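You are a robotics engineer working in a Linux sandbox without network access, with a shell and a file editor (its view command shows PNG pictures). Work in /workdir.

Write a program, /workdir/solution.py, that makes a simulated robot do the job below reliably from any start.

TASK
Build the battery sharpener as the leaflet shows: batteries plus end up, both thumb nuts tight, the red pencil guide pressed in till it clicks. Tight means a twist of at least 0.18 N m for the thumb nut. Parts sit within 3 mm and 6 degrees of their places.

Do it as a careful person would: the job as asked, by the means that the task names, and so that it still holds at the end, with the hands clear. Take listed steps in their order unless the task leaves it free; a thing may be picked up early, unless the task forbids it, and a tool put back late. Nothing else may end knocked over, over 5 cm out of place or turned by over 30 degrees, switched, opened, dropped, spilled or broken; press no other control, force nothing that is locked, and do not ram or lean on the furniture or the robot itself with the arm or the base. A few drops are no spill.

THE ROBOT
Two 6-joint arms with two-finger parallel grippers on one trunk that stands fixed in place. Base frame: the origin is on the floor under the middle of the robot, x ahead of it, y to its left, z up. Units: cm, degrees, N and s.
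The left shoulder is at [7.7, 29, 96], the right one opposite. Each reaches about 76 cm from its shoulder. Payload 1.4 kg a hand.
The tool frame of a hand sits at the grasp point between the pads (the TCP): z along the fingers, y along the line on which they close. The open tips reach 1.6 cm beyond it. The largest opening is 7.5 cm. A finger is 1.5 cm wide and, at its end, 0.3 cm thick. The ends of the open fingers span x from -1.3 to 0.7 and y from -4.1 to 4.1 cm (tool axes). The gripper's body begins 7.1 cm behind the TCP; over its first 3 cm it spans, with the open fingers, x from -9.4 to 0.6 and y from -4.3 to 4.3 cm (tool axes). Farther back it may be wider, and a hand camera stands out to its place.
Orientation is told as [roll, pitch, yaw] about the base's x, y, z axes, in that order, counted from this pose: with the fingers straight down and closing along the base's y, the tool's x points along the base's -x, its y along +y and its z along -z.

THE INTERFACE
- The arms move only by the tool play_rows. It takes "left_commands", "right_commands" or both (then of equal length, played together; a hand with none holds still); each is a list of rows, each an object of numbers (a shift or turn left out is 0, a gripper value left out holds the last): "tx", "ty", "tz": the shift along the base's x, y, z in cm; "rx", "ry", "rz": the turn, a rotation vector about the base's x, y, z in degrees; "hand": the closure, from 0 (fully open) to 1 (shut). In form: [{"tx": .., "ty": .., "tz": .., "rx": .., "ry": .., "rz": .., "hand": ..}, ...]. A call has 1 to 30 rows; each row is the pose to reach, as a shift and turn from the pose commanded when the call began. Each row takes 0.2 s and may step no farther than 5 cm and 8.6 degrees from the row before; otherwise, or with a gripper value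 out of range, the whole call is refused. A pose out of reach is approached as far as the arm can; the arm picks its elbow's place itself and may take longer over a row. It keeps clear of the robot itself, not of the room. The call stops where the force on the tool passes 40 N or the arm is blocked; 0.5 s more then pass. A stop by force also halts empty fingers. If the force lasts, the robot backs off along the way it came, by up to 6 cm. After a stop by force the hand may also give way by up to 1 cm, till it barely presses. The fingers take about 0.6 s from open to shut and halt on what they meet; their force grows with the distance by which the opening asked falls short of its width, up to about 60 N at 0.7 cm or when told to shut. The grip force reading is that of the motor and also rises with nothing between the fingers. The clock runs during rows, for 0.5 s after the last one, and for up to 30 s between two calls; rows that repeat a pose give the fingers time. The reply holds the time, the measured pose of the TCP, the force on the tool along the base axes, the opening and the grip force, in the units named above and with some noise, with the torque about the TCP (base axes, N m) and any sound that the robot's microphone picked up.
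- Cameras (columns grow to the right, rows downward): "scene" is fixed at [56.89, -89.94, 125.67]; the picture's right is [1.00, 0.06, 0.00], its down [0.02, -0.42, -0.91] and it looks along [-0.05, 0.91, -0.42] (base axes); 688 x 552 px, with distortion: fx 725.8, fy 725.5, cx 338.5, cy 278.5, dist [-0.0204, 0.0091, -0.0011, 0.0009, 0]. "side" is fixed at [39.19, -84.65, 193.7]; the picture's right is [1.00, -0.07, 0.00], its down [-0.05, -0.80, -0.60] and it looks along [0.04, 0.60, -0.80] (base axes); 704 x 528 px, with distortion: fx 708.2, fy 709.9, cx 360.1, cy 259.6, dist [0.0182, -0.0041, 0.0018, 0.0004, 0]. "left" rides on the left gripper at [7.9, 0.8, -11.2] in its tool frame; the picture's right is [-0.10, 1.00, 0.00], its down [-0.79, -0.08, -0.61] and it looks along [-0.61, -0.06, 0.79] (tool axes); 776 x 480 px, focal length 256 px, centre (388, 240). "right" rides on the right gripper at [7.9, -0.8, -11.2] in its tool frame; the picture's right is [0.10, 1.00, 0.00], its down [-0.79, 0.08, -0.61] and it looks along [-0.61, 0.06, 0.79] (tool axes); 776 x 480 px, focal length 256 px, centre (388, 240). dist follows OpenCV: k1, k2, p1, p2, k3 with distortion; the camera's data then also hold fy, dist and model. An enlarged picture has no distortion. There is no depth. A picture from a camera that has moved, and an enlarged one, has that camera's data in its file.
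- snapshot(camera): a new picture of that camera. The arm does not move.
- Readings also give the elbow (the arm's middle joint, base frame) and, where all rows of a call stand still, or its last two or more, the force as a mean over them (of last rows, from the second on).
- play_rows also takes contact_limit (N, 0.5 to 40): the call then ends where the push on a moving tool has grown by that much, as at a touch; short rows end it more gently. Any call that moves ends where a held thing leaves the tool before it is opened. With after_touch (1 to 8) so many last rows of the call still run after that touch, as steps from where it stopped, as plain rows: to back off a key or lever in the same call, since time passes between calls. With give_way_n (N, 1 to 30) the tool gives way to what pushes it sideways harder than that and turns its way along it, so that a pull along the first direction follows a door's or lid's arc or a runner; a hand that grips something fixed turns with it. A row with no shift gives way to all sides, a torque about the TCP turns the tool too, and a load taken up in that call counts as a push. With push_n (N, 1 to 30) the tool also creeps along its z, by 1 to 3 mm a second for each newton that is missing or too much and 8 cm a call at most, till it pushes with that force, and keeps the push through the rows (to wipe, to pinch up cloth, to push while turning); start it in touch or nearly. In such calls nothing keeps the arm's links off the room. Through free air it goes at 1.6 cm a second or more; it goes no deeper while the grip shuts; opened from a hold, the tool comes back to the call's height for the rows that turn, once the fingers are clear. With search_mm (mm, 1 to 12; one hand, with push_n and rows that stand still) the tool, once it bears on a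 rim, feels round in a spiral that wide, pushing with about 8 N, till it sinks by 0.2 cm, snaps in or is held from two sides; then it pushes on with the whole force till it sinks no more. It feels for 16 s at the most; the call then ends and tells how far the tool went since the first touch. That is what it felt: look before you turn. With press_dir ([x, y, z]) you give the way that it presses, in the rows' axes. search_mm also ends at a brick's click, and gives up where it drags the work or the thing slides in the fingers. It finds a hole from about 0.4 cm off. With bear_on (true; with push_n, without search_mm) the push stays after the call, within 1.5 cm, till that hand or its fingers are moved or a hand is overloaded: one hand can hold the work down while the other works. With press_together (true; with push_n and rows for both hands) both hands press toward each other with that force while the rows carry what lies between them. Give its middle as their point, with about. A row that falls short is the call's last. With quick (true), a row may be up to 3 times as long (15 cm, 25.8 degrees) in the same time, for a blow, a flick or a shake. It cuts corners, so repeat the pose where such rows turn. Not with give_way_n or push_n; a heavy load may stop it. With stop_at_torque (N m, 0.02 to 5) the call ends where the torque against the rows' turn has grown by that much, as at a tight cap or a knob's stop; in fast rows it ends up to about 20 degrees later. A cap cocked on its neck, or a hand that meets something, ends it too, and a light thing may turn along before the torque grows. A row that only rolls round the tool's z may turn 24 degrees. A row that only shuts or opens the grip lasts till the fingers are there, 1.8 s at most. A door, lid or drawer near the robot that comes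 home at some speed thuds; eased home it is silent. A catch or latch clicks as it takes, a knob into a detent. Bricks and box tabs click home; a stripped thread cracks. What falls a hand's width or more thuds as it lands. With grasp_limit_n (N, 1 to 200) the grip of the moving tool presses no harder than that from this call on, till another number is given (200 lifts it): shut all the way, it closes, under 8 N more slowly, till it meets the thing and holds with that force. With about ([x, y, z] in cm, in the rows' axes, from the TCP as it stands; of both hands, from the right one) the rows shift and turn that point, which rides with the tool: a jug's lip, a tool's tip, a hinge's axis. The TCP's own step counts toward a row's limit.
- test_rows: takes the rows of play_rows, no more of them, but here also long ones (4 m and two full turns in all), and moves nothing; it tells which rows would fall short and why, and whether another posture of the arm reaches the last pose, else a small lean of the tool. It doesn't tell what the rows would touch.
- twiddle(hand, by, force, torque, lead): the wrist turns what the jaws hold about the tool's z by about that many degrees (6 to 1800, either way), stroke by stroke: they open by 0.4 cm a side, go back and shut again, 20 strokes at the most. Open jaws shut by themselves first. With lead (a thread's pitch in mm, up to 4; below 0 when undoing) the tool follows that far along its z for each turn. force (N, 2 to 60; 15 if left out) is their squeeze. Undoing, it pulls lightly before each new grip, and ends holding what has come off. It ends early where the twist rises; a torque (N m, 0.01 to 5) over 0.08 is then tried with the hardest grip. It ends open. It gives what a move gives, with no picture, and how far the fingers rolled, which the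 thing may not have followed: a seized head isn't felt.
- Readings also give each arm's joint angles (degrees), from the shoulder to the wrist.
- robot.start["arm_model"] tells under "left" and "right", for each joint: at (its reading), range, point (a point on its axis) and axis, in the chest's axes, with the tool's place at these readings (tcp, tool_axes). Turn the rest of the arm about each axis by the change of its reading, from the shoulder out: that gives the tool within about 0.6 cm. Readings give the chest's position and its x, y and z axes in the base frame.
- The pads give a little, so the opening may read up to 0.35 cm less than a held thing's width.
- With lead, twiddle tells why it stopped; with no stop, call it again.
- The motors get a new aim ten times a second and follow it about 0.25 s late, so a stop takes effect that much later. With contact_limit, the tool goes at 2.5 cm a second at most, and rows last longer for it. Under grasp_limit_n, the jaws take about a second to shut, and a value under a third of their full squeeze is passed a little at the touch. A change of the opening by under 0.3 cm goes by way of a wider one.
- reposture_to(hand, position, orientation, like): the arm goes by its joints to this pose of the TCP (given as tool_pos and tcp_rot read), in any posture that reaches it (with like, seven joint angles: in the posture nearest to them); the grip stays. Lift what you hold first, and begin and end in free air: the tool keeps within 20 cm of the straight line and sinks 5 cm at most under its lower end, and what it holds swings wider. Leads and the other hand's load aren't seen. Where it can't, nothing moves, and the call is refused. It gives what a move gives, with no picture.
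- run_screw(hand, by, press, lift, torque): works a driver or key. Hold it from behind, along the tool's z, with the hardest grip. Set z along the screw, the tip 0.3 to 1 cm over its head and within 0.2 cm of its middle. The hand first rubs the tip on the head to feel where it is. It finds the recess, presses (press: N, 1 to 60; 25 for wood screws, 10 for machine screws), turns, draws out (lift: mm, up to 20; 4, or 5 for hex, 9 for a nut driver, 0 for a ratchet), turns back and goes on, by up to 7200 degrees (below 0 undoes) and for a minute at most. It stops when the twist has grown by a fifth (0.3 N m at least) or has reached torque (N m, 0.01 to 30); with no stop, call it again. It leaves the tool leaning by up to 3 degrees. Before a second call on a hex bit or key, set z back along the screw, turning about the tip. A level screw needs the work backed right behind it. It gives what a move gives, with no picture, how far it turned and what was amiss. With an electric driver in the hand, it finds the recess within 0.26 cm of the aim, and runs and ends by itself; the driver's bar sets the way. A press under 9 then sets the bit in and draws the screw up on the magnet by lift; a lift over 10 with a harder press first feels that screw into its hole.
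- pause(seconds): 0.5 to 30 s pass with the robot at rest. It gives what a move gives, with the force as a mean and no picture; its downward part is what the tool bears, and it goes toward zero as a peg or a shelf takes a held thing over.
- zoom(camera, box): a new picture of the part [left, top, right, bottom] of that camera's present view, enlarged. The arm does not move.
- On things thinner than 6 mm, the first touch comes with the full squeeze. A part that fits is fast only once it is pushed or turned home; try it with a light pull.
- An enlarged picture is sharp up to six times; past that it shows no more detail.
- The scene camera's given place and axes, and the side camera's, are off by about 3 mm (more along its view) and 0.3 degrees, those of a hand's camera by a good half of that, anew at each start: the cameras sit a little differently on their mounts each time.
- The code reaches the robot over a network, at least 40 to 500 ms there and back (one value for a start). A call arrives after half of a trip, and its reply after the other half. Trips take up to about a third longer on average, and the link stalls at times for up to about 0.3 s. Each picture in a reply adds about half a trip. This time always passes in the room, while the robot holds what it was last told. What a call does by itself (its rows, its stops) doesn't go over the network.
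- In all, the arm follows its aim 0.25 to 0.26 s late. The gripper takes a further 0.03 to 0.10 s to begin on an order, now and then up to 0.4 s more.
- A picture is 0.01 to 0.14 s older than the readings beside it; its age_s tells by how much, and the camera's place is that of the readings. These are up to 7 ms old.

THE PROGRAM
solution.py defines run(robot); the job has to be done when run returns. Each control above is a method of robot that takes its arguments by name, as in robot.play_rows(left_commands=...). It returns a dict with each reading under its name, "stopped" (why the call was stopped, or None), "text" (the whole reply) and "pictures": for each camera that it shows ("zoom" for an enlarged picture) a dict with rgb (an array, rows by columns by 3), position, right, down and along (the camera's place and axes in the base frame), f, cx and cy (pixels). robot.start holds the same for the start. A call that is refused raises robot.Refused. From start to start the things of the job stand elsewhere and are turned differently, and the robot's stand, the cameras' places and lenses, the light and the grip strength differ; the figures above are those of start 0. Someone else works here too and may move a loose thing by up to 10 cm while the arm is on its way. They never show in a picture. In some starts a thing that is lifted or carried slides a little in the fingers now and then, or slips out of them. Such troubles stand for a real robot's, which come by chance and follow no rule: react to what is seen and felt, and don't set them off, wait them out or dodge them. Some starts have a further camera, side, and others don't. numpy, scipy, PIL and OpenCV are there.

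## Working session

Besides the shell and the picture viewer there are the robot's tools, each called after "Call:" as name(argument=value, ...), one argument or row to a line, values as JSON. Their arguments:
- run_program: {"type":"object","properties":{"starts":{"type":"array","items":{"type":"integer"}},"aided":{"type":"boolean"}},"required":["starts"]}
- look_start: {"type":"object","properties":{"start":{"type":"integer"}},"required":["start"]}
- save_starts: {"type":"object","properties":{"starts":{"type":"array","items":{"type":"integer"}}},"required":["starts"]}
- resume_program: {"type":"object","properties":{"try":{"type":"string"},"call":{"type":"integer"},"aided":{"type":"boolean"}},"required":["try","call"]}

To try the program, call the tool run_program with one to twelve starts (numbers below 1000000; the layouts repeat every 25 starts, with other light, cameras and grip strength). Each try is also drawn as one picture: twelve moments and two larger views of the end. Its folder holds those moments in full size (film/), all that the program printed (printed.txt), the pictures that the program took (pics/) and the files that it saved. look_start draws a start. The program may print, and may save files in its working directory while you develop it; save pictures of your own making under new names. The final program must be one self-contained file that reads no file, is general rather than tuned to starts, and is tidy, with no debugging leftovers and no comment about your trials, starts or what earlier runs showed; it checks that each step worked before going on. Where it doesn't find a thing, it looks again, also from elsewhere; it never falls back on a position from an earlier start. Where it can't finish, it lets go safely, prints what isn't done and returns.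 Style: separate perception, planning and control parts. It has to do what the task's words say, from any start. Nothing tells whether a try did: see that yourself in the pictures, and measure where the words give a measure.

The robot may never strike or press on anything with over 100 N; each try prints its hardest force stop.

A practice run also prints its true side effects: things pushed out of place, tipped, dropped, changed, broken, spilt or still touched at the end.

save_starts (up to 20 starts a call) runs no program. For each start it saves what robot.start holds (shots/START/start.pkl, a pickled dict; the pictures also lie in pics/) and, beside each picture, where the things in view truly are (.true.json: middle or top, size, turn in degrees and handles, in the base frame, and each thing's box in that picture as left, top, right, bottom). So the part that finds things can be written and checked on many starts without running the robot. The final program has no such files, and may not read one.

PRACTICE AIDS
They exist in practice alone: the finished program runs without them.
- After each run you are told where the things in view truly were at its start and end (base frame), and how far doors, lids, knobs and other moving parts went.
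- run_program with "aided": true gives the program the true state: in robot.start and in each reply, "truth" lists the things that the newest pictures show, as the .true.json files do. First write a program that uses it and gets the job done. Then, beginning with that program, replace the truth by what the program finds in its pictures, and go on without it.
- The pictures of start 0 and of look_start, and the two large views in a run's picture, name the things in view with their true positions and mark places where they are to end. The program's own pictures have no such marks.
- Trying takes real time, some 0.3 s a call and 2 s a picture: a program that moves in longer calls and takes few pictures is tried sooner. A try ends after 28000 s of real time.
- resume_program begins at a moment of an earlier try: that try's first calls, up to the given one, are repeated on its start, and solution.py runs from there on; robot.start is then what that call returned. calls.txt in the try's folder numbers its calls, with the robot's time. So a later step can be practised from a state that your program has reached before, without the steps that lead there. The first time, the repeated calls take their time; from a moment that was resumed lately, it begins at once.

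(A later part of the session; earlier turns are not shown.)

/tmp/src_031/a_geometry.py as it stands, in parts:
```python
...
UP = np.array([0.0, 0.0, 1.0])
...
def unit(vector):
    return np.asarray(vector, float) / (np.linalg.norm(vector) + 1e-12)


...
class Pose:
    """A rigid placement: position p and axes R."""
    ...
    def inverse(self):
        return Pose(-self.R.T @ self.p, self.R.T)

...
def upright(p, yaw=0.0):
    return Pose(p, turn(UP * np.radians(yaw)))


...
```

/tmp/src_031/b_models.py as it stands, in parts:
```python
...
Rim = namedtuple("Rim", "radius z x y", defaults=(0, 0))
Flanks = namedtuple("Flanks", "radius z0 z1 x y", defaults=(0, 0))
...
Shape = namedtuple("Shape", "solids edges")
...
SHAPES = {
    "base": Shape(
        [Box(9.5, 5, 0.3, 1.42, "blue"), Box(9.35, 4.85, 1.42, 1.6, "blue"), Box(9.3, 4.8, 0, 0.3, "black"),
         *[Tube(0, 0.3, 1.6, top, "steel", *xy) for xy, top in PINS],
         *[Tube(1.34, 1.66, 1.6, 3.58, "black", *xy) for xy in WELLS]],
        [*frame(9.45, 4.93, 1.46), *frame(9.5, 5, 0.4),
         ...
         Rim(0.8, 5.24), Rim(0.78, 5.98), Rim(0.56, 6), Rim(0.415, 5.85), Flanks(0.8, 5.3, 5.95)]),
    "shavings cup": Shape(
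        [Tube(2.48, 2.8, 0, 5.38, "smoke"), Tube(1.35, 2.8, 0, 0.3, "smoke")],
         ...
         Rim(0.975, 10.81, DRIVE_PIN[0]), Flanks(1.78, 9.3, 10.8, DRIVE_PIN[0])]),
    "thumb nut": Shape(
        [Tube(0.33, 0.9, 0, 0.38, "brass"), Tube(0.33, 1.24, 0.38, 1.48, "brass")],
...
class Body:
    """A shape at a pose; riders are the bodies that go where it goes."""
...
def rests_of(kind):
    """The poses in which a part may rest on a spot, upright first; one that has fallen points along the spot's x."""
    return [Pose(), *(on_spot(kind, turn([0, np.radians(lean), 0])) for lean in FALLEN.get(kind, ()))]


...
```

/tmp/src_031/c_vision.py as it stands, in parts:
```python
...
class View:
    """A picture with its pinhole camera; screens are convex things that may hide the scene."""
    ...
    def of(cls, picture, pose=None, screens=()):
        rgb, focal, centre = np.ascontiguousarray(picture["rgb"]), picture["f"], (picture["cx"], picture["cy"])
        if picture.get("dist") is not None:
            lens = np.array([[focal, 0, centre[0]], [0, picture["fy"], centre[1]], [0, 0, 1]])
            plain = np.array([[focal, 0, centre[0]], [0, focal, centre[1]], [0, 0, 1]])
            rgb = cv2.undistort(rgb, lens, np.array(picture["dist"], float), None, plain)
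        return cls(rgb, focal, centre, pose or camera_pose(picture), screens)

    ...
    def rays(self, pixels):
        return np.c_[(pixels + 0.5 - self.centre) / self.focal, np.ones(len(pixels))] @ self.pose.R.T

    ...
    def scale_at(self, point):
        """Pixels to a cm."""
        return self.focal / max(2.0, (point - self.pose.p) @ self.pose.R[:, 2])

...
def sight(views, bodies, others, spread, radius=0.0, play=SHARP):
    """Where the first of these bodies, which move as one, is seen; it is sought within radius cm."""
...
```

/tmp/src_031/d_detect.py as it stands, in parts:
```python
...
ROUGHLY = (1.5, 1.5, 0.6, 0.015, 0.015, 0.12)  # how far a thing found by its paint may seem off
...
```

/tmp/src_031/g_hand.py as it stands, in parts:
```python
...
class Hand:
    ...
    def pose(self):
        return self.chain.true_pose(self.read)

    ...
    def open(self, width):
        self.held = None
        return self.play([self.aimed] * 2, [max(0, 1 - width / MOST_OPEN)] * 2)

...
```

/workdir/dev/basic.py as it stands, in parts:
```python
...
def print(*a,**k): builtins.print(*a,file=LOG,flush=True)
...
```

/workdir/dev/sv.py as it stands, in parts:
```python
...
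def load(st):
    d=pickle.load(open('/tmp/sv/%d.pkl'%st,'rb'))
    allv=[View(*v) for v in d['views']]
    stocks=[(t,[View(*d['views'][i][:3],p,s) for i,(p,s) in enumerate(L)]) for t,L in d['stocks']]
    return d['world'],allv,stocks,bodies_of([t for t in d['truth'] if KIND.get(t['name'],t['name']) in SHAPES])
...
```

View /tmp/m.png

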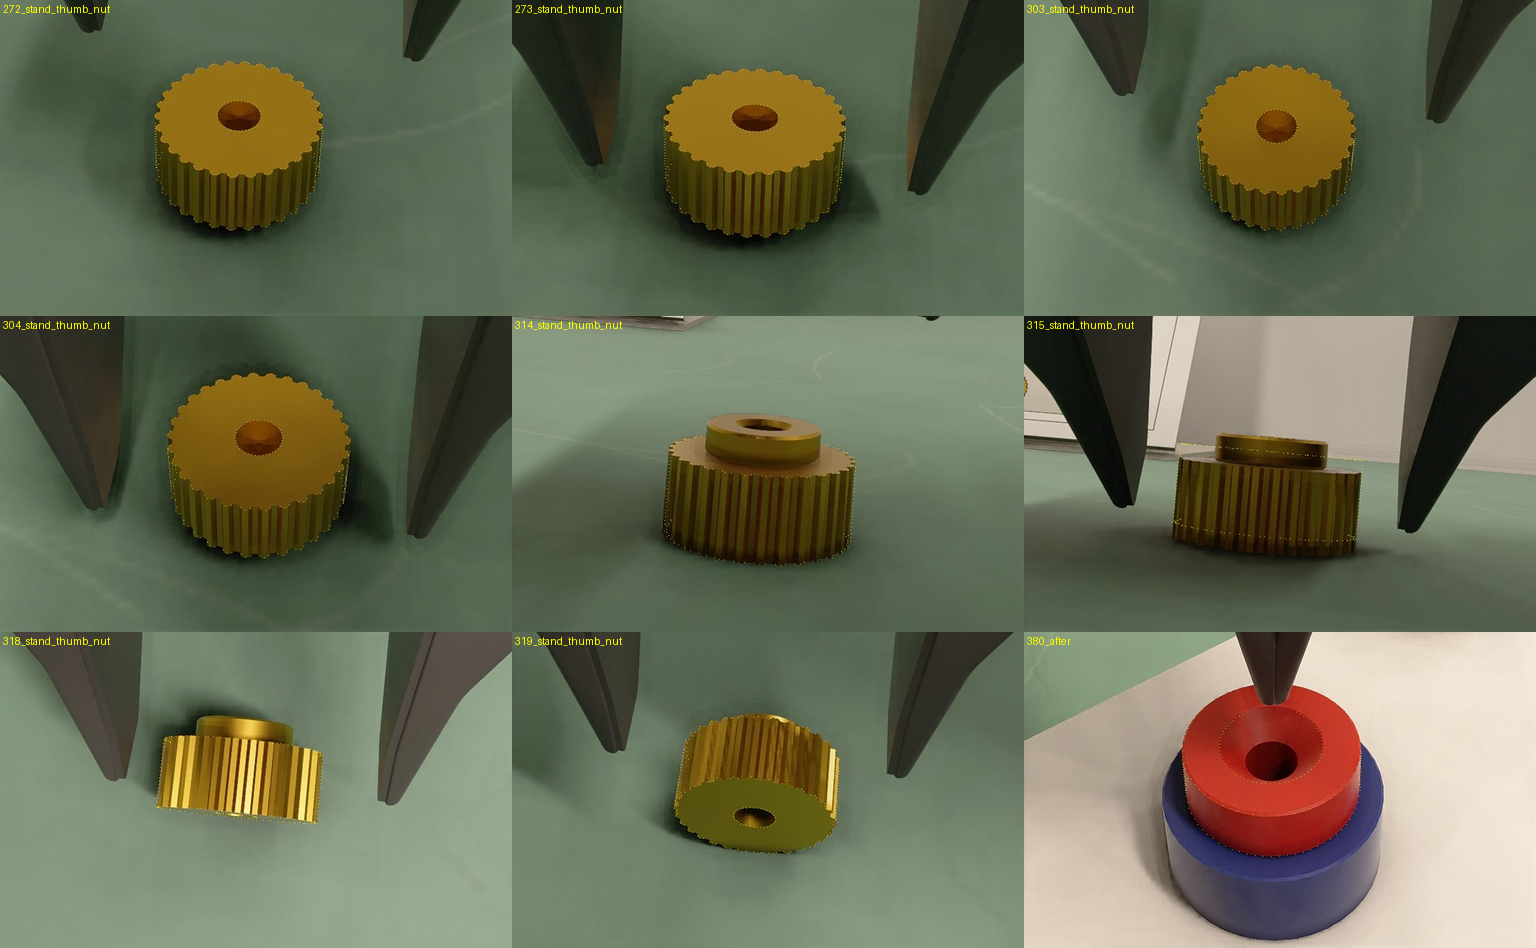

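```bash
cd /workdir/dev; cat > fliptest.py <<'E'
from kit import *
from h_job import *
import b_models
def pic(f):
    d=json.load(open(f));d['rgb']=np.array(Image.open(f.replace('.json','.png')).convert('RGB'));return d
def match(run,pat):
    """the saved pictures that belong to these overlays"""
    fs=sorted(glob.glob('/workdir/runs/%s/pics/*_zoom.png'%run));c='/tmp/thumbs_%s.pkl'%run
    if not os.path.exists(c):
        T=[]
        for f in fs:
            im=np.array(Image.open(f).convert('RGB'));t=cv2.resize(im,(48,30),interpolation=cv2.INTER_AREA);t=255*(t/255)**.7
            T.append(t[::-1,::-1] if im.shape[1]==776 else t)
        pickle.dump(np.array(T),open(c,'wb'))
    T=pickle.load(open(c,'rb'))
    for o in sorted(sum((glob.glob('/workdir/runs/%s/ov/%s.jpg'%(run,p)) for p in pat.split()),[])):
        t=cv2.resize(np.array(Image.open(o)),(48,30),interpolation=cv2.INTER_AREA);e=np.abs(T-t).mean((1,2,3))
        if e.min()<2.5: yield os.path.basename(o)[:3],fs[e.argmin()].replace('.png','.json')
CASES=[('031_start107','17[3-6]_inspect 181_* 182_*','shavings cup',0),('031_start107','19[0-2]_* 19[5-7]_*','shavings cup',180),
('030_start56','30[6-9]_inspect 314_*','thumb nut',180),('030_start71','*_inspect','thumb nut',0),('031_start118','*_inspect','thumb nut',0),
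('031_start110','*stand_shavings_cup','shavings cup',0),('031_start116','*stand_shavings_cup','shavings cup',0),('031_start118','*stand_shavings_cup *stand_thumb_nut',None,0)]
EXTRA={'shavings cup':[Rim(1.55,0)],'thumb nut':[Rim(.78,.02),Rim(.8,.38),Rim(.4,0),Flanks(.8,.05,.36)]}
for run,pat,kind0,lean in CASES[int(sys.argv[1])::2]:
  for p in ([pat] if kind0 else pat.split()):
    kind=kind0 or p.split('stand_')[1].replace('_',' ')
    print('==',run,kind,lean)
    for tag,f in match(run,p):
        v=View.of(pic(f));h=Body(kind,Pose()).height
        ray=v.rays(v.size[None]/2)[0];mid=v.pose.p+ray*(74+h/2-v.pose.p[2])/ray[2]
        rests=[rests_of(kind)[0],rests_of(kind)[-1]];true=rests[lean>0]
        s=max((sight([v],[Body(kind,upright(v.pose.p+(mid-v.pose.p)*k-UP*h/2)@true)],[],(1,1,1,.08,.08,.1),1.5) for k in (.7,.85,1,1.15,1.35)),key=lambda s:s.quality)
        s=sight([v],[Body(kind,s.pose)],[],(1,1,1,.08,.08,.1),.5);spot=s.pose@true.inverse();res=[]
        for extra in ([],EXTRA[kind]):
            old=SHAPES[kind];SHAPES[kind]=Shape(old.solids,old.edges+extra)
            res.append([sight([v],[Body(kind,spot@r)],[],ROUGHLY,1.0).quality for r in rests]);SHAPES[kind]=old
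        print(tag,'scale %3d elev %2d'%(v.scale_at(spot.p),np.degrees(np.arcsin(-unit(ray)[2]))),'old',np.array(res[0]),'new',np.array(res[1]))
E
(python3 fliptest.py 0 > /tmp/a.txt 2>&1 & python3 fliptest.py 1 > /tmp/b.txt 2>&1; wait); cat /tmp/a.txt /tmp/b.txt
```

```text
== 031_start107 shavings cup 0
173 scale  48 elev 25 old [0.7  0.85] new [0.7  0.62]
174 scale  52 elev 17 old [0.68 0.85] new [0.68 0.65]
175 scale  55 elev 28 old [0.63 0.85] new [0.63 0.6 ]
176 scale  60 elev 45 old [0.73 0.82] new [0.73 0.58]
181 scale  42 elev 27 old [0.71 0.82] new [0.71 0.63]
182 scale  95 elev 14 old [0.59 0.63] new [0.59 0.63]
== 030_start56 thumb nut 180
306 scale  56 elev 25 old [0.52 0.63] new [0.49 0.65]
307 scale  55 elev 26 old [0.54 0.65] new [0.53 0.66]
308 scale  55 elev 42 old [0.66 0.71] new [0.66 0.68]
309 scale  46 elev 72 old [0.69 0.73] new [0.67 0.71]
314 scale 109 elev 13 old [0.56 0.69] new [0.5 0.6]
== 031_start118 thumb nut 0
265 scale  46 elev 28 old [0.64 0.6 ] new [0.62 0.4 ]
266 scale  55 elev 29 old [0.71 0.67] new [0.69 0.41]
267 scale  38 elev 26 old [0.61 0.57] new [0.59 0.4 ]
268 scale  56 elev 26 old [0.68 0.64] new [0.67 0.39]
== 031_start116 shavings cup 0
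136 scale  35 elev 48 old [0.75 0.86] new [0.75 0.62]
137 scale  42 elev 40 old [0.64 0.84] new [0.64 0.61]
== 031_start107 shavings cup 180
190 scale  48 elev 25 old [0.73 0.84] new [0.73 0.81]
191 scale  36 elev 67 old [0.75 0.84] new [0.75 0.78]
192 scale  41 elev 61 old [0.77 0.56] new [0.77 0.5 ]
195 scale  40 elev 65 old [0.78 0.86] new [0.78 0.8 ]
196 scale  37 elev 54 old [0.74 0.85] new [0.74 0.73]
197 scale  43 elev 47 old [0.77 0.85] new [0.77 0.75]
== 030_start71 thumb nut 0
263 scale  40 elev 24 old [0.61 0.57] new [0.61 0.4 ]
264 scale  56 elev 25 old [0.68 0.64] new [0.68 0.39]
265 scale  51 elev 57 old [0.77 0.76] new [0.77 0.52]
266 scale  51 elev 33 old [0.69 0.65] new [0.67 0.41]
== 031_start110 shavings cup 0
150 scale  35 elev 60 old [0.79 0.82] new [0.79 0.61]
151 scale  41 elev 54 old [0.72 0.85] new [0.72 0.61]
== 031_start118 shavings cup 0
153 scale  35 elev 44 old [0.7  0.82] new [0.7  0.59]
154 scale  44 elev 33 old [0.67 0.79] new [0.67 0.57]
== 031_start118 thumb nut 0
263 scale 111 elev 13 old [0.73 0.68] new [0.72 0.37]
264 scale  95 elev  2 old [0.69 0.63] new [0.57 0.48]
273 scale 110 elev 13 old [0.74 0.68] new [0.75 0.37]
274 scale  87 elev  2 old [0.66 0.6 ] new [0.56 0.47]
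302 scale 109 elev 14 old [0.74 0.69] new [0.75 0.36]
303 scale  74 elev  4 old [0.63 0.53] new [0.43 0.47]
306 scale 112 elev  9 old [0.73 0.69] new [0.73 0.29]
307 scale  90 elev 49 old [0.8  0.78] new [0.8  0.45]
308 scale 101 elev 43 old [0.82 0.79] new [0.82 0.47]
```

```bash
cd /workdir; ls; ls src dev; wc -l src/*; cat src/b_models.py
```

```text
dev
log.txt
pics
runs
shots
solution.py
src
start0
dev:
__pycache__
basic.py
brief.sh
build.py
bundle.py
collect.py
colours.py
dims.py
drop.py
dry.py
ed.py
errors.pkl
exp1.py
exp2.py
exp3.py
fliptest.py
full.py
hand0.py
harness.py
hoodset.py
hoodtest.py
kin.py
kit.py
layouts.py
monitor.sh
mont.py
part.sh
steps.sh
stub_drop.py
sv.py
t_base.py
t_cam.py
t_far.py
t_mot.py
t_near.py
t_near2.py
t_near3.py
t_park.py
t_right.py
util.py
vis.py

src:
__pycache__
a_geometry.py
b_models.py
c_vision.py
d_detect.py
e_chain.py
e_survey.py
f_plan.py
g_hand.py
h_job.py
head.txt
      0 src/__pycache__
    105 src/a_geometry.py
    259 src/b_models.py
    281 src/c_vision.py
    245 src/d_detect.py
     94 src/e_chain.py
    268 src/e_survey.py
    551 src/f_plan.py
    347 src/g_hand.py
    555 src/h_job.py
      6 src/head.txt
   2711 total
from a_geometry import *
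# ======================================================================================
# Models: the parts, each with its origin at the middle of its foot, and the gripper
# ======================================================================================

# Solids hide things, are kept clear of, and have a paint.
Tube = namedtuple("Tube", "bore radius z0 z1 paint x y", defaults=(0, 0))
Box = namedtuple("Box", "half_x half_y z0 z1 paint x y", defaults=(0, 0))
# Edges are what a picture shows of a shape.
Rim = namedtuple("Rim", "radius z x y", defaults=(0, 0))
Flanks = namedtuple("Flanks", "radius z0 z1 x y", defaults=(0, 0))
Line = namedtuple("Line", "a b")
Teeth = namedtuple("Teeth", "count root tip root_share tip_share z")
Shape = namedtuple("Shape", "solids edges")


def polyline(*corners):
    return [Line(a, b) for a, b in zip(corners, corners[1:])]


def frame(half_x, half_y, z):
    return polyline(*[(a * half_x, b * half_y, z) for a, b in ((1, 1), (-1, 1), (-1, -1), (1, -1), (1, 1))])


def posts(half_x, half_y, z0, z1):
    return [Line((x, y, z0), (x, y, z1)) for x in (-half_x, half_x) for y in (-half_y, half_y)]


POST, DRIVE_PIN, IDLER_PIN = (-8.2, 0.0), (-4.4, 0.0), (-0.5, 0.0)
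RODS = ((2.4, 3.6), (2.4, -3.6))
WELLS = ((6.6, 2.2), (6.6, -2.2))
PINS = ((POST, 4.4), (DRIVE_PIN, 3.3), (IDLER_PIN, 3.2), (RODS[0], 12.1), (RODS[1], 12.1))
DECK_X, MOTOR_X = -2.6, 1.5
COLLAR_X = MOTOR_X - DECK_X

SHAPES = {
    "base": Shape(
        [Box(9.5, 5, 0.3, 1.42, "blue"), Box(9.35, 4.85, 1.42, 1.6, "blue"), Box(9.3, 4.8, 0, 0.3, "black"),
         *[Tube(0, 0.3, 1.6, top, "steel", *xy) for xy, top in PINS],
         *[Tube(1.34, 1.66, 1.6, 3.58, "black", *xy) for xy in WELLS]],
        [*frame(9.45, 4.93, 1.46), *frame(9.5, 5, 0.4),
         *[Flanks(0.295, 1.8, top - (1.3 if top > 10 else 0.3), *xy) for xy, top in PINS],
         *[edge for xy in RODS for edge in (Rim(0.295, 10.87, *xy), Flanks(0.285, 11.0, 11.95, *xy), Rim(0.2, 12.1, *xy))],
         *[edge for xy in WELLS for edge in (Rim(1.66, 1.63, *xy), Rim(1.63, 3.55, *xy), Rim(1.34, 3.45, *xy),
                                             Flanks(1.66, 1.65, 3.5, *xy))]]),
    "drive gear": Shape(
        [Tube(0, 2.4, 0, 0.68, "white"), Tube(0, 0.8, 0.68, 2.75, "white"), Tube(0, 0.49, 2.75, 3.5, "white")],
        [Teeth(50, 2.385, 2.6, 0.63, 0.33, 0.68), Rim(0.8, 0.68), Rim(0.8, 1.93), Rim(0.78, 2.74), Flanks(0.8, 0.7, 2.7),
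         Flanks(0.49, 2.78, 3.3), Rim(0.49, 2.76)]),
    "idler gear": Shape(
        [Tube(0.33, 1.3, 0, 0.67, "orange"), Tube(0.33, 0.65, 0.67, 1.68, "orange")],
        [Teeth(28, 1.285, 1.5, 0.63, 0.33, 0.67), Rim(0.65, 0.67), Rim(0.63, 1.66), Rim(0.33, 1.68), Flanks(0.65, 0.7, 1.6)]),
    "spacer": Shape(
        [Tube(0.33, 0.7, 0, 2, "black")],
        [Rim(0.7, 0.04), Rim(0.7, 1.95), Rim(0.66, 2), Rim(0.42, 2), Rim(0.335, 1.91), Flanks(0.7, 0.05, 1.95)]),
    "gear deck": Shape(
        [Box(6.4, 4.4, 0, 0.35, "grey"), Tube(1.43, 1.74, 0.35, 1.83, "grey", COLLAR_X)],
        [*frame(6.4, 4.4, 0.35), *frame(6.4, 4.4, 0), Rim(0.85, 0.35, DRIVE_PIN[0] - DECK_X),
         *[Rim(0.35, 0.35, x - DECK_X, y) for x, y in (POST, *RODS)],
         Rim(1.74, 0.35, COLLAR_X), Rim(1.72, 1.8, COLLAR_X), Rim(1.43, 1.71, COLLAR_X), Flanks(1.74, 0.35, 1.75, COLLAR_X)]),
    "motor": Shape(
        [Tube(0, 0.6, 0, 2.2, "brass"), Tube(0, 1.4, 2.2, 5.65, "shaded"), Tube(0, 1.4, 5.65, 6.15, "black"),
         Tube(0, 0.4, 6.15, 6.4, "brass")],
        [Flanks(1.4, 2.35, 6.1), Rim(1.4, 2.27), Rim(1.4, 5.64), Rim(1.37, 6.15), Rim(0.4, 6.4)]),
    "motor block": Shape(
        [Box(2.75, 2.75, 0, 2.8, "wood")],
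        [*frame(2.75, 2.75, 2.8), *frame(2.75, 2.75, 0), *posts(2.75, 2.75, 0.1, 2.7)]),
    "cutter head": Shape(
        [Tube(0, 1.3, 0, 1.08, "steel"), Tube(0, 1.1, 1.08, 4.4, "shaded"), Tube(0, 1.3, 4.4, 5.24, "steel"),
         Tube(0.42, 0.8, 5.24, 6, "steel")],
        [Rim(1.3, 0.03), Rim(1.28, 1.06), Flanks(1.3, 0.05, 1.0), Rim(1.3, 4.43), Rim(1.28, 5.22), Flanks(1.3, 4.45, 5.2),
         Rim(0.8, 5.24), Rim(0.78, 5.98), Rim(0.56, 6), Rim(0.415, 5.85), Flanks(0.8, 5.3, 5.95)]),
    "shavings cup": Shape(
        [Tube(2.48, 2.8, 0, 5.38, "smoke"), Tube(1.35, 2.8, 0, 0.3, "smoke")],
        [Rim(2.8, 0.03), Rim(2.78, 5.36), Rim(2.48, 5.36), Flanks(2.8, 0.05, 5.3)]),
    "ring gear": Shape(
        [Tube(1.45, 2.42, 0, 0.65, "black"), Tube(1.45, 2.8, 0.65, 1.4, "black")],
        [Rim(2.8, 0.67), Rim(2.78, 1.38), Flanks(2.8, 0.7, 1.35)]),
    "battery": Shape(
        [Tube(0, 1.31, 0, 3.33, "green"), Tube(0, 1.31, 3.33, 4.7, "label"), Tube(0, 1.22, 4.7, 4.84, "steel"),
         Tube(0, 0.345, 4.84, 5, "steel")],
        [Rim(1.31, 0.2), Rim(1.31, 3.33), Rim(1.31, 4.67), Rim(1.215, 4.84), Rim(0.345, 5), Rim(0.345, 4.84),
         Flanks(1.31, 0.2, 4.6)]),
    "hood": Shape(
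        [Box(9.5, 4.9, 0, 9.04, "blue"), Box(9.5, 5, 9.04, 9.3, "white"), Tube(0.98, 1.78, 9.3, 10.9, "blue", DRIVE_PIN[0])],
        [*frame(9.5, 5, 9.3), *frame(9.5, 5, 9.04), *frame(9.5, 4.9, 0), *posts(9.47, 4.87, 0.2, 8.9),
         *[Rim(0.365, 9.3, *xy) for xy in RODS], Rim(1.78, 9.3, DRIVE_PIN[0]), Rim(1.76, 10.88, DRIVE_PIN[0]),
         Rim(0.975, 10.81, DRIVE_PIN[0]), Flanks(1.78, 9.3, 10.8, DRIVE_PIN[0])]),
    "thumb nut": Shape(
        [Tube(0.33, 0.9, 0, 0.38, "brass"), Tube(0.33, 1.24, 0.38, 1.48, "brass")],
        [Teeth(30, 1.23, 1.3, 0.65, 0.35, 1.48), Teeth(30, 1.23, 1.3, 0.65, 0.35, 0.38), Rim(0.336, 1.48),
         Flanks(1.3, 0.42, 1.44)]),
    "pencil guide": Shape(
        [Tube(0, 0.95, 0, 0.94, "red"), Tube(0.45, 1.4, 0.94, 1.9, "red")],
        [Rim(0.95, 0.05), Flanks(0.95, 0.1, 0.9), Rim(1.4, 0.96), Rim(1.38, 1.88), Rim(0.8, 1.9), Flanks(1.4, 1.0, 1.85)]),
    "rod's tip": Shape([Tube(0, 0.29, 0, 1.2, "steel")], [Flanks(0.285, 0.1, 1.05), Rim(0.285, 1.1), Rim(0.2, 1.2)]),
    "leaflet": Shape(
        [Box(21, 14.85, -0.4, 0, "print", 0, 14.85)],
        polyline((-21, 0, 0), (21, 0, 0), (21, 29.7, 0), (-21, 29.7, 0), (-21, 0, 0))),
    "leaflet's foot": Shape([Box(21, 8, 0, 0.3, "white", 0, 8.5)], []),
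    "fingertip": Shape(
        [Box(0.4, 0.05, 0, 1.2, "black", 0, 0.15)],
        polyline((-1.95, 0.01, -0.06), (-0.48, 0.01, 1.57), (0.56, 0.01, 1.59), (0.64, 0.27, 1.61), (0.64, 0.76, -1.19),
                 (0.68, 1.58, -3.2))),
    "robot's beam": Shape([Box(13.5, 44, 78.5, 85.2, "black", 3.3), Tube(0, 3, 85.2, 150, "black", -5),
                           *[Tube(0, 5, 85.2, 100, "black", 6, y) for y in (30, -30)]], []),
}
LEAFLET_SLANT = Pose(UP * 0.3, turn([np.radians(60), 0, 0]))

# Where a part is gripped: radius, the band of heights that the fingers may touch, squeeze (N), axes to choose from.
Grip = namedtuple("Grip", "radius floor top force axes", defaults=(((0, 0),),))
GRIPS = {
    "base": Grip(0.3, 9.4, 12.0, 60, RODS),
    "idler gear": Grip(0.65, 0.95, 1.65, 30),
    "drive gear": Grip(0.8, 1.0, 2.7, 30),
    "spacer": Grip(0.7, 0.55, 1.95, 30),
    "gear deck": Grip(1.74, 0.6, 1.8, 60, ((COLLAR_X, 0),)),
    "cutter head": Grip(1.3, 3.7, 5.2, 30),
    "motor": Grip(1.4, 4.3, 6.1, 30),
    "shavings cup": Grip(2.8, 3.4, 5.3, 25),
    "ring gear": Grip(2.8, 0.6, 1.38, 30),
    "battery": Grip(1.31, 2.8, 4.7, 30),
    "hood": Grip(1.78, 9.55, 10.85, 60, ((DRIVE_PIN[0], 0),)),
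    "thumb nut": Grip(1.3, 0.5, 1.45, 30),
    "pencil guide": Grip(1.4, 1.05, 1.85, 40),
}
WEIGHTS = {"base": 8.0, "hood": 3.0}  # N; the other parts are light
# The heights over their seats at which these parts may be let go.
DROPS = {"spacer": np.arange(0, 3.6, 0.5), "gear deck": (0, 0.5, 1.0), "thumb nut": (0.55,), "pencil guide": (0.45,)}
# The leans at which a part may rest once it has fallen over, and the lean from which it rocks back upright when let go.
FALLEN = {"idler gear": (130, 180), "drive gear": (127,), "spacer": (90,), "cutter head": (90,), "motor": (90,),
          "shavings cup": (90, 180), "battery": (90,), "thumb nut": (90, 180), "pencil guide": (65, 90, 180)}
ROCKS_BACK = {"idler gear": 50, "drive gear": 45, "spacer": 20, "cutter head": 10, "motor": 0,
              "shavings cup": 20, "battery": 15, "thumb nut": 20, "pencil guide": 15}
GEAR_RADII = {"idler gear": 1.5, "drive gear": 2.6}
TURNED_PARTS = {"base", "gear deck", "hood", "motor block", "leaflet"}  # the others are round

# The leaflet's steps. A seat is the part's foot on the base; gates are the heights above it at
# which the part meets a pin or a bore on its way down; the mate is the part that leads it there.
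Step = namedtuple("Step", "kind seat gates mate")
STEPS = [
    Step("idler gear", (*IDLER_PIN, 1.6), (1.6,), "base"),
    Step("drive gear", (*DRIVE_PIN, 1.6), (1.7,), "base"),
    Step("spacer", (*POST, 1.6), (2.8,), "base"),
    *[Step("spacer", (*rod, 1.6), (10.5,), "base") for rod in RODS],
    Step("gear deck", (DECK_X, 0, 3.6), (8.5, 7.3, 1.5), "base"),
    Step("cutter head", (*DRIVE_PIN, 4.35), (0.75,), "drive gear"),
    Step("motor", (MOTOR_X, 0, 1.7), (3.7, 1.5), "gear deck"),
    Step("shavings cup", (*DRIVE_PIN, 3.95), (6.4, 1.5), "cutter head"),
    Step("ring gear", (*DRIVE_PIN, 8.68), (1.7, 0.9), "shavings cup"),
    *[Step("battery", (*well, 1.6), (2.0,), "base") for well in WELLS],
    Step("hood", (0, 0, 1.6), (10.5, 2.4, 1.5), "base"),
    *[Step("thumb nut", (*rod, 10.9), (1.2,), "hood") for rod in RODS],
    Step("pencil guide", (*DRIVE_PIN, 11.56), (0.94,), "hood"),
]
STEP_OF = {step.kind: step for step in STEPS}


class Body:
    """A shape at a pose; riders are the bodies that go where it goes."""

    def __init__(self, kind, pose):
        self.kind, self.pose, self.shape, self.riders = kind, pose, SHAPES[kind], []

    def at(self, pose):
        return Body(self.kind, pose)

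    @property
    def corners(self):
        """Corners of the boxes round its solids."""
        return self.pose(np.vstack([bounds(solid) for solid in self.shape.solids]))

    @property
    def height(self):
        return max(solid.z1 for solid in self.shape.solids)

    @property
    def middle(self):
        return self.pose(UP * self.height / 2)

    @property
    def fallen(self):
        return self.kind in FALLEN and self.pose.lean > 40


BEAM = Body("robot's beam", Pose())
TABLE_HEIGHT = 74.0  # give or take what the survey finds


def half_sizes(solid):
    return solid[:2] if isinstance(solid, Box) else (solid.radius, solid.radius)


def bounds(solid):
    a, b = half_sizes(solid)
    return np.array(list(itertools.product((solid.x - a, solid.x + a), (solid.y - b, solid.y + b), (solid.z0, solid.z1))))


def on_spot(kind, axes):
    """A round part's pose with these axes, relative to the spot of the table under its middle."""
    solids, (sine, cosine) = SHAPES[kind].solids, (np.hypot(*axes[:2, 2]), axes[2, 2])
    lowest = min(z * cosine - solid.radius * sine for solid in solids for z in (solid.z0, solid.z1))
    return Pose(np.r_[-axes[:2, 2] * Body(kind, Pose()).height / 2, -lowest], axes)


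def rests_of(kind):
    """The poses in which a part may rest on a spot, upright first; one that has fallen points along the spot's x."""
    return [Pose(), *(on_spot(kind, turn([0, np.radians(lean), 0])) for lean in FALLEN.get(kind, ()))]


@functools.lru_cache(None)
def ball_round(kind):
    corners = Body(kind, Pose()).corners
    middle = (corners.min(0) + corners.max(0)) / 2
    return middle, np.linalg.norm(corners - middle, axis=1).max()


class Convex:
    """A convex piece: its corners, and its faces as rows (normal, offset), positive outside."""

    def __init__(self, corners, faces=None):
        self.corners = np.array(corners, float)
        self.faces = np.unique(ConvexHull(self.corners).equations.round(5), axis=0) if faces is None else faces

    def at(self, pose, grown=0.0):
        normals = self.faces[:, :3] @ pose.R.T
        return Convex(pose(self.corners), np.c_[normals, self.faces[:, 3] - normals @ pose.p - grown])


def block(xs, ys, zs):
    return Convex(list(itertools.product(xs, ys, zs)))


def prism(radius, zs, x=0.0, y=0.0):
    return Convex([1.04 * radius * direction(a) + (x, y, z) for a in range(15, 360, 30) for z in zs])


def finger(sign, sections):
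    """A piece of a finger of the shut gripper, from its sections (z, least x, greatest x, thickness)."""
    return Convex([(x, sign * y, z) for z, back, front, thick in sections for x in (back, front) for y in (0, thick)])


FINGER_SECTIONS = ((1.62, -0.55, 0.63, 0.3), (0.3, -1.75, 0.68, 0.53), (-1.2, -3.3, 0.7, 0.8), (-3.2, -6.0, 0.8, 1.7),
                   (-4.8, -10.0, 1.1, 2.6), (-7.1, -10.0, 1.2, 2.6))
FINGERS = [(sign, finger(sign, FINGER_SECTIONS[a:b])) for sign in (1, -1) for a, b in ((0, 3), (2, 4), (3, 6))]
CAMERA_CASE = Convex([(x, y, z) for x, z in ((8.8, -10.5), (7.0, -11.9), (8.6, -14.0), (10.4, -12.55)) for y in (-2.2, 2.2)])
PALM = [block((-9.4, 0.8), (-4.3, 4.3), (-10.1, -6.4)), prism(3.2, (-23, -10), x=-4.4),
        block((-1.5, 7.5), (-1.0, 1.0), (-14.2, -11.8)), CAMERA_CASE]
PAD = np.array([(x, 0, z) for z in np.linspace(-0.3, 1.6, 14) for x in np.linspace(max(-1.5, 0.9 * z - 1.92), 0.6, 9)])
MOST_OPEN = 7.5


def finger_pieces(opening):
    return [piece.at(Pose((0, sign * opening / 2, 0))) for sign, piece in FINGERS]


@functools.lru_cache(None)
def hull_of(solid):
    return Convex(bounds(solid)) if isinstance(solid, Box) else prism(solid.radius, (solid.z0, solid.z1), solid.x, solid.y)wc: src/__pycache__: Is a directory
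```

```bash
cd /workdir; cat dev/fliptest.py; grep -n "def find_rest" -A70 src/*.py | head -150
```

```text
from kit import *
from h_job import *
import b_models
def pic(f):
    d=json.load(open(f));d['rgb']=np.array(Image.open(f.replace('.json','.png')).convert('RGB'));return d
def match(run,pat):
    """the saved pictures that belong to these overlays"""
    fs=sorted(glob.glob('/workdir/runs/%s/pics/*_zoom.png'%run));c='/tmp/thumbs_%s.pkl'%run
    if not os.path.exists(c):
        T=[]
        for f in fs:
            im=np.array(Image.open(f).convert('RGB'));t=cv2.resize(im,(48,30),interpolation=cv2.INTER_AREA);t=255*(t/255)**.7
            T.append(t[::-1,::-1] if im.shape[1]==776 else t)
        pickle.dump(np.array(T),open(c,'wb'))
    T=pickle.load(open(c,'rb'))
    for o in sorted(sum((glob.glob('/workdir/runs/%s/ov/%s.jpg'%(run,p)) for p in pat.split()),[])):
        t=cv2.resize(np.array(Image.open(o)),(48,30),interpolation=cv2.INTER_AREA);e=np.abs(T-t).mean((1,2,3))
        if e.min()<2.5: yield os.path.basename(o)[:3],fs[e.argmin()].replace('.png','.json')
CASES=[('031_start107','17[3-6]_inspect 181_* 182_*','shavings cup',0),('031_start107','19[0-2]_* 19[5-7]_*','shavings cup',180),
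('030_start56','30[6-9]_inspect 314_*','thumb nut',180),('030_start71','*_inspect','thumb nut',0),('031_start118','*_inspect','thumb nut',0),
('031_start110','*stand_shavings_cup','shavings cup',0),('031_start116','*stand_shavings_cup','shavings cup',0),('031_start118','*stand_shavings_cup *stand_thumb_nut',None,0)]
EXTRA={'shavings cup':[Rim(1.55,0)],'thumb nut':[Rim(.78,.02),Rim(.8,.38),Rim(.4,0),Flanks(.8,.05,.36)]}
for run,pat,kind0,lean in CASES[int(sys.argv[1])::2]:
  for p in ([pat] if kind0 else pat.split()):
    kind=kind0 or p.split('stand_')[1].replace('_',' ')
    print('==',run,kind,lean)
    for tag,f in match(run,p):
        v=View.of(pic(f));h=Body(kind,Pose()).height
        ray=v.rays(v.size[None]/2)[0];mid=v.pose.p+ray*(74+h/2-v.pose.p[2])/ray[2]
        rests=[rests_of(kind)[0],rests_of(kind)[-1]];true=rests[lean>0]
        s=max((sight([v],[Body(kind,upright(v.pose.p+(mid-v.pose.p)*k-UP*h/2)@true)],[],(1,1,1,.08,.08,.1),1.5) for k in (.7,.85,1,1.15,1.35)),key=lambda s:s.quality)
        s=sight([v],[Body(kind,s.pose)],[],(1,1,1,.08,.08,.1),.5);spot=s.pose@true.inverse();res=[]
        for extra in ([],EXTRA[kind]):
            old=SHAPES[kind];SHAPES[kind]=Shape(old.solids,old.edges+extra)
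            res.append([sight([v],[Body(kind,spot@r)],[],ROUGHLY,1.0).quality for r in rests]);SHAPES[kind]=old
        print(tag,'scale %3d elev %2d'%(v.scale_at(spot.p),np.degrees(np.arcsin(-unit(ray)[2]))),'old',np.array(res[0]),'new',np.array(res[1]))
src/e_survey.py:128:    def find_rest(self, views, thing):
src/e_survey.py-129-        """Finds from close views, by paints and edges, how a thing stands or lies; tells whether they show it at all."""
src/e_survey.py-130-        others, poses = self.bodies([thing]), [pose for score, pose in self.seek(views, thing) if score > PRESENT - 0.06]
src/e_survey.py-131-        poses += [pose.moved(np.r_[np.zeros(3), np.pi * UP], thing.at(pose).middle) for pose in poses if 40 < pose.lean < 170]
src/e_survey.py-132-
src/e_survey.py-133-        def likeliness(pose):
src/e_survey.py-134-            seen = [sight([view], [thing.at(pose)], others, ROUGHLY, 1.0) for view in views]
src/e_survey.py-135-            score = np.average([one.quality + paint_match(view, [thing.at(one.pose)], others, self.table, 0.1)[0]
src/e_survey.py-136-                                for view, one in zip(views, seen)], weights=[0.1 + one.count ** 0.5 for one in seen])
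src/e_survey.py-137-            log("rest", thing.kind, pose.lean, heading(pose.R[:, 2]), thing.at(pose).middle, score, np.array([one.quality for one in seen]))  # dev
src/e_survey.py-138-            return score
src/e_survey.py-139-
src/e_survey.py-140-        scores = [likeliness(pose) for pose in poses]
src/e_survey.py-141-        there = max(scores, default=0) > 2 * PRESENT
src/e_survey.py-142-        if there:
src/e_survey.py-143-            self.put(thing, poses[np.argmax(scores)])
src/e_survey.py-144-        return there
src/e_survey.py-145-SCORES = []  # dev
src/e_survey.py-146-
src/e_survey.py-147-
src/e_survey.py-148-def register(view, world, seed):
src/e_survey.py-149-    """The camera's pose near the supposed one that best lays the things' paints on its picture (a random search)."""
src/e_survey.py-150-    chance, marks = np.random.default_rng(seed), []
src/e_survey.py-151-    for thing in world.standing:
src/e_survey.py-152-        corners = Body(thing.kind, Pose()).corners
src/e_survey.py-153-        points = thing.pose(chance.uniform(corners.min(0), corners.max(0), (400, 3)))
src/e_survey.py-154-        marks.append((points[contains(thing, points)][:16], evidence_of(view, [thing]) + 0.3, ball_round(thing.kind)[1] ** 0.5))
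src/e_survey.py-155-    points = chance.permutation(cells_at(world.table)[beyond(world.table_edges, CELLS) < -1])[:400]
src/e_survey.py-156-    marks.append((points[~hidden_from(view.pose.p, points, world.bodies())], likeness(view, "table") - 1, 8.0))
src/e_survey.py-157-    spread = np.repeat((0.6, np.radians(4)), 3)
src/e_survey.py-158-    best, width = np.zeros(6), np.eye(6)
src/e_survey.py-159-    for blur in (8, 6, 4, 3, 2, 1.5, 1.5):
src/e_survey.py-160-        trials = best + chance.normal(size=(800, 6)) @ width.T
src/e_survey.py-161-        axes = Rotation.from_rotvec(trials[:, 3:] * spread[3:]).as_matrix() @ view.pose.R
src/e_survey.py-162-        scores = -0.03 * (trials ** 2).sum(1)
src/e_survey.py-163-        for points, image, weight in marks:
src/e_survey.py-164-            local = (points - view.pose.p - (trials * spread)[:, None, :3]) @ axes
src/e_survey.py-165-            pixels = view.focal * local[..., :2] / np.maximum(local[..., 2:], 1) + view.centre - 0.5
src/e_survey.py-166-            values = pick_pixels(cv2.GaussianBlur(image * unscreened(view), (0, 0), blur), pixels) * view.shows(pixels, local[..., 2])
src/e_survey.py-167-            scores += weight * values.mean(1)
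src/e_survey.py-168-        elite = trials[np.argsort(-scores)[:40]]
src/e_survey.py-169-        best, width = elite.mean(0), np.linalg.cholesky(1.5 * np.cov(elite.T))
src/e_survey.py-170-    return view.pose.moved(best * spread)
src/e_survey.py-171-
src/e_survey.py-172-
src/e_survey.py-173-class Shot:
src/e_survey.py-174-    """A view in a survey, from a fixed camera or from that of a hand."""
src/e_survey.py-175-
src/e_survey.py-176-    def __init__(self, view, hand=None):
src/e_survey.py-177-        self.view, self.hand, self.chain, self.read = view, hand, hand and hand.chain, hand and hand.read
src/e_survey.py-178-        self.told, self.sightings = view.pose, {}
src/e_survey.py-179-        self.spread = np.repeat((0.12, np.radians(0.25)) if hand else (0.3, np.radians(0.3)), 3)
src/e_survey.py-180-
src/e_survey.py-181-    def expected(self, errors=None):
src/e_survey.py-182-        return self.chain.true_pose(self.read, errors) @ self.hand.mount if self.hand else self.told
src/e_survey.py-183-
src/e_survey.py-184-    @functools.cached_property
src/e_survey.py-185-    def sensitivity(self):
src/e_survey.py-186-        """How the camera moves with each of the chain's errors."""
src/e_survey.py-187-        pose, steps = self.expected(), 1e-4 * np.eye(len(self.chain.errors))
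src/e_survey.py-188-        return np.transpose([pose.twist_to(self.expected(self.chain.errors + step)) / 1e-4 for step in steps])
src/e_survey.py-189-
src/e_survey.py-190-    def measure(self, world, radius):
src/e_survey.py-191-        """Notes where the view shows each thing relative to the camera, and how surely; tells the share that it found."""
src/e_survey.py-192-        self.sightings, due = {}, 0
src/e_survey.py-193-        for thing in world.standing:
src/e_survey.py-194-            group = world.group(thing)
src/e_survey.py-195-            others = world.bodies(group)
src/e_survey.py-196-            match, weight = paint_match(self.view, group, others, world.table, radius)
src/e_survey.py-197-            due += weight >= 0.15
src/e_survey.py-198-            if match < 0.5 or weight < 0.15:
```

```bash
cd /workdir; sed -n 1,127p src/e_survey.py; grep -n "find_rest\|check_standing\|def close_on\|def inspect" src/*.py
```

```text
from e_chain import *
# ======================================================================================
# Perception, part 3: what stands where, worked out together with the cameras' errors
# ======================================================================================

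# What there is to find, the plainest first.
INVENTORY = ["hood", "base", "leaflet", "motor block", "battery", "battery", "pencil guide", "thumb nut", "thumb nut",
             "idler gear", "gear deck", "drive gear", "shavings cup", "ring gear", "cutter head", "spacer", "spacer", "spacer"]
# What goes with a thing, and how the two lie relative to the spot of the table that they stand on.
COMPANIONS = {"motor block": [Body("motor block", Pose()), Body("motor", Pose(UP * 0.6))],
              "leaflet": [Body("leaflet", LEAFLET_SLANT), Body("leaflet's foot", Pose())]}


class World:
    """What is known of the table: the things on it, and which of them are fitted to the base."""

    def __init__(self):
        self.table = TABLE_HEIGHT
        self.table_edges = ANYWHERE
        self.things = []
        self.fitted = []

    @property
    def base(self):
        return self.loose("base")[0]

    @property
    def frame(self):
        """The big parts by which the sharpener's pose is seen."""
        return self.fitted_as("hood") or [self.base, *self.fitted_as("gear deck")]

    def loose(self, kind):
        return [thing for thing in self.things if thing.kind == kind and thing not in self.fitted]

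    def fitted_as(self, kind):
        return [thing for thing in self.fitted if thing.kind == kind]

    def group(self, thing):
        """The thing with all that moves with it."""
        if thing.kind == "base":
            return [thing, *self.fitted]
        return [thing, *(rider for rider in thing.riders if rider not in self.fitted)]

    @property
    def standing(self):
        """The things that stand on the table itself."""
        carried = [body for thing in self.things for body in self.group(thing)[1:]]
        return [thing for thing in self.things if thing not in carried]

    def bodies(self, without=()):
        return [body for body in [*self.things, BEAM] if body not in without]

    def put(self, thing, pose):
        move = pose @ thing.pose.inverse()
        for body in self.group(thing):
            body.pose = Pose(move(body.pose.p), proper(move.R @ body.pose.R))

    def stand(self, thing, pose):
        """Notes that a thing has come to rest at about this pose."""
        if thing.at(pose).fallen:
            rest = min(rests_of(thing.kind), key=lambda rest: abs(rest.lean - pose.lean))
            self.put(thing, upright((*thing.at(pose).middle[:2], self.table), heading(pose.R[:, 2])) @ rest)
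        else:
            self.put(thing, upright((*pose.p[:2], self.table if thing in self.standing else thing.pose.p[2]), pose.yaw))

    def lose(self, thing, pose):
        """Notes that a thing has fallen from this pose."""
        for body in self.things:
            body.riders = [rider for rider in body.riders if rider is not thing]
        self.fitted = [body for body in self.fitted if body is not thing]
        self.stand(thing, pose)

    def foreseen(self, pose, steps):
        """The world as it would be with the base at this pose and these first steps done."""
        then, used = copy.copy(self), {"base", *(step.kind for step in steps)}
        then.fitted = [Body(step.kind, pose @ Pose(step.seat)) for step in steps]
        then.things = [self.base.at(pose), *then.fitted, *(thing for thing in self.things if thing.kind not in used)]
        return then

    def edge_room(self, points):
        """How far inside the table's edge the outermost of the points lies."""
        return -beyond(self.table_edges, points).max()

    @property
    def missing(self):
        """The kinds, one for each piece, that haven't been found."""
        return list((Counter(INVENTORY) - Counter(thing.kind for thing in self.things)).elements())

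    def find_missing(self, views):
        for kind in self.missing:
            model = COMPANIONS.get(kind, [Body(kind, Pose())])
            pose, score = locate(views, model, self.things, self.table, self.table_edges)
            SCORES.append((kind, round(float(score), 2)))  # dev
            if score > PRESENT:
                first, *first.riders = placed(model, pose)
                self.things += [first, *first.riders]

    def seek(self, views, thing):
        """For each way in which a thing may rest, its presence at its likeliest pose on the table, and that pose."""
        group, spot = self.group(thing), upright((*thing.middle[:2], self.table), thing.pose.yaw)
        models = [[thing.at(rest)] for rest in rests_of(thing.kind)] if thing.kind in FALLEN else [placed(group, spot.inverse())]
        for model in models:
            pose, score = locate(views, model, self.bodies([*group, BEAM]), self.table, self.table_edges, spot.p)
            log("seek", thing.kind, model[0].pose.lean, "->", score, spot.p, pose.p, pose.yaw)  # dev
            yield score, pose @ model[0].pose

    def find_moved(self, views, suspect):
        """Seeks the suspect, and whatever else isn't seen in its place; tells which things stay lost."""
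        lost = []
        for thing in self.standing:
            group = self.group(thing)
            score, weight = presence(views, group, self.bodies([*group, BEAM]), self.table)
            if suspect in group or (weight > 0.4 and score < PRESENT + 0.06):
                log("doubt", thing.kind, score, weight)  # dev
                better, pose = max(self.seek(views, thing), key=lambda found: found[0] - 0.03 * thing.at(found[1]).fallen)
                if better > max(PRESENT, score + 0.03):
                    self.put(thing, pose)
                elif score < PRESENT:
                    lost.append(thing)
        if suspect and suspect not in self.standing + self.fitted[:-1] and not lost:
            score, weight = presence(views, [suspect], self.bodies([suspect, BEAM]), self.table)
            log("carried", suspect.kind, score, weight)  # dev
            if weight > 0.4 and score < 0.35:
                self.lose(suspect, suspect.pose)
                return self.find_moved(views, suspect)
        return lost

src/e_survey.py:128:    def find_rest(self, views, thing):
src/g_hand.py:305:    def inspect(self, shots, thing):
src/g_hand.py:314:        there = self.world.find_rest([shot.view for shot in close], thing)
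src/h_job.py:42:    def check_standing(self, hand, thing, radius):
src/h_job.py:80:        was, pose = thing.pose, self.check_standing(hand, thing, 1.2)
src/h_job.py:85:            was, pose = pose, self.check_standing(hand, thing, 0.3)
src/h_job.py:93:    def close_on(self, hand, thing, pose):
src/h_job.py:117:        self.check_standing(hand, thing, 0.8)
```

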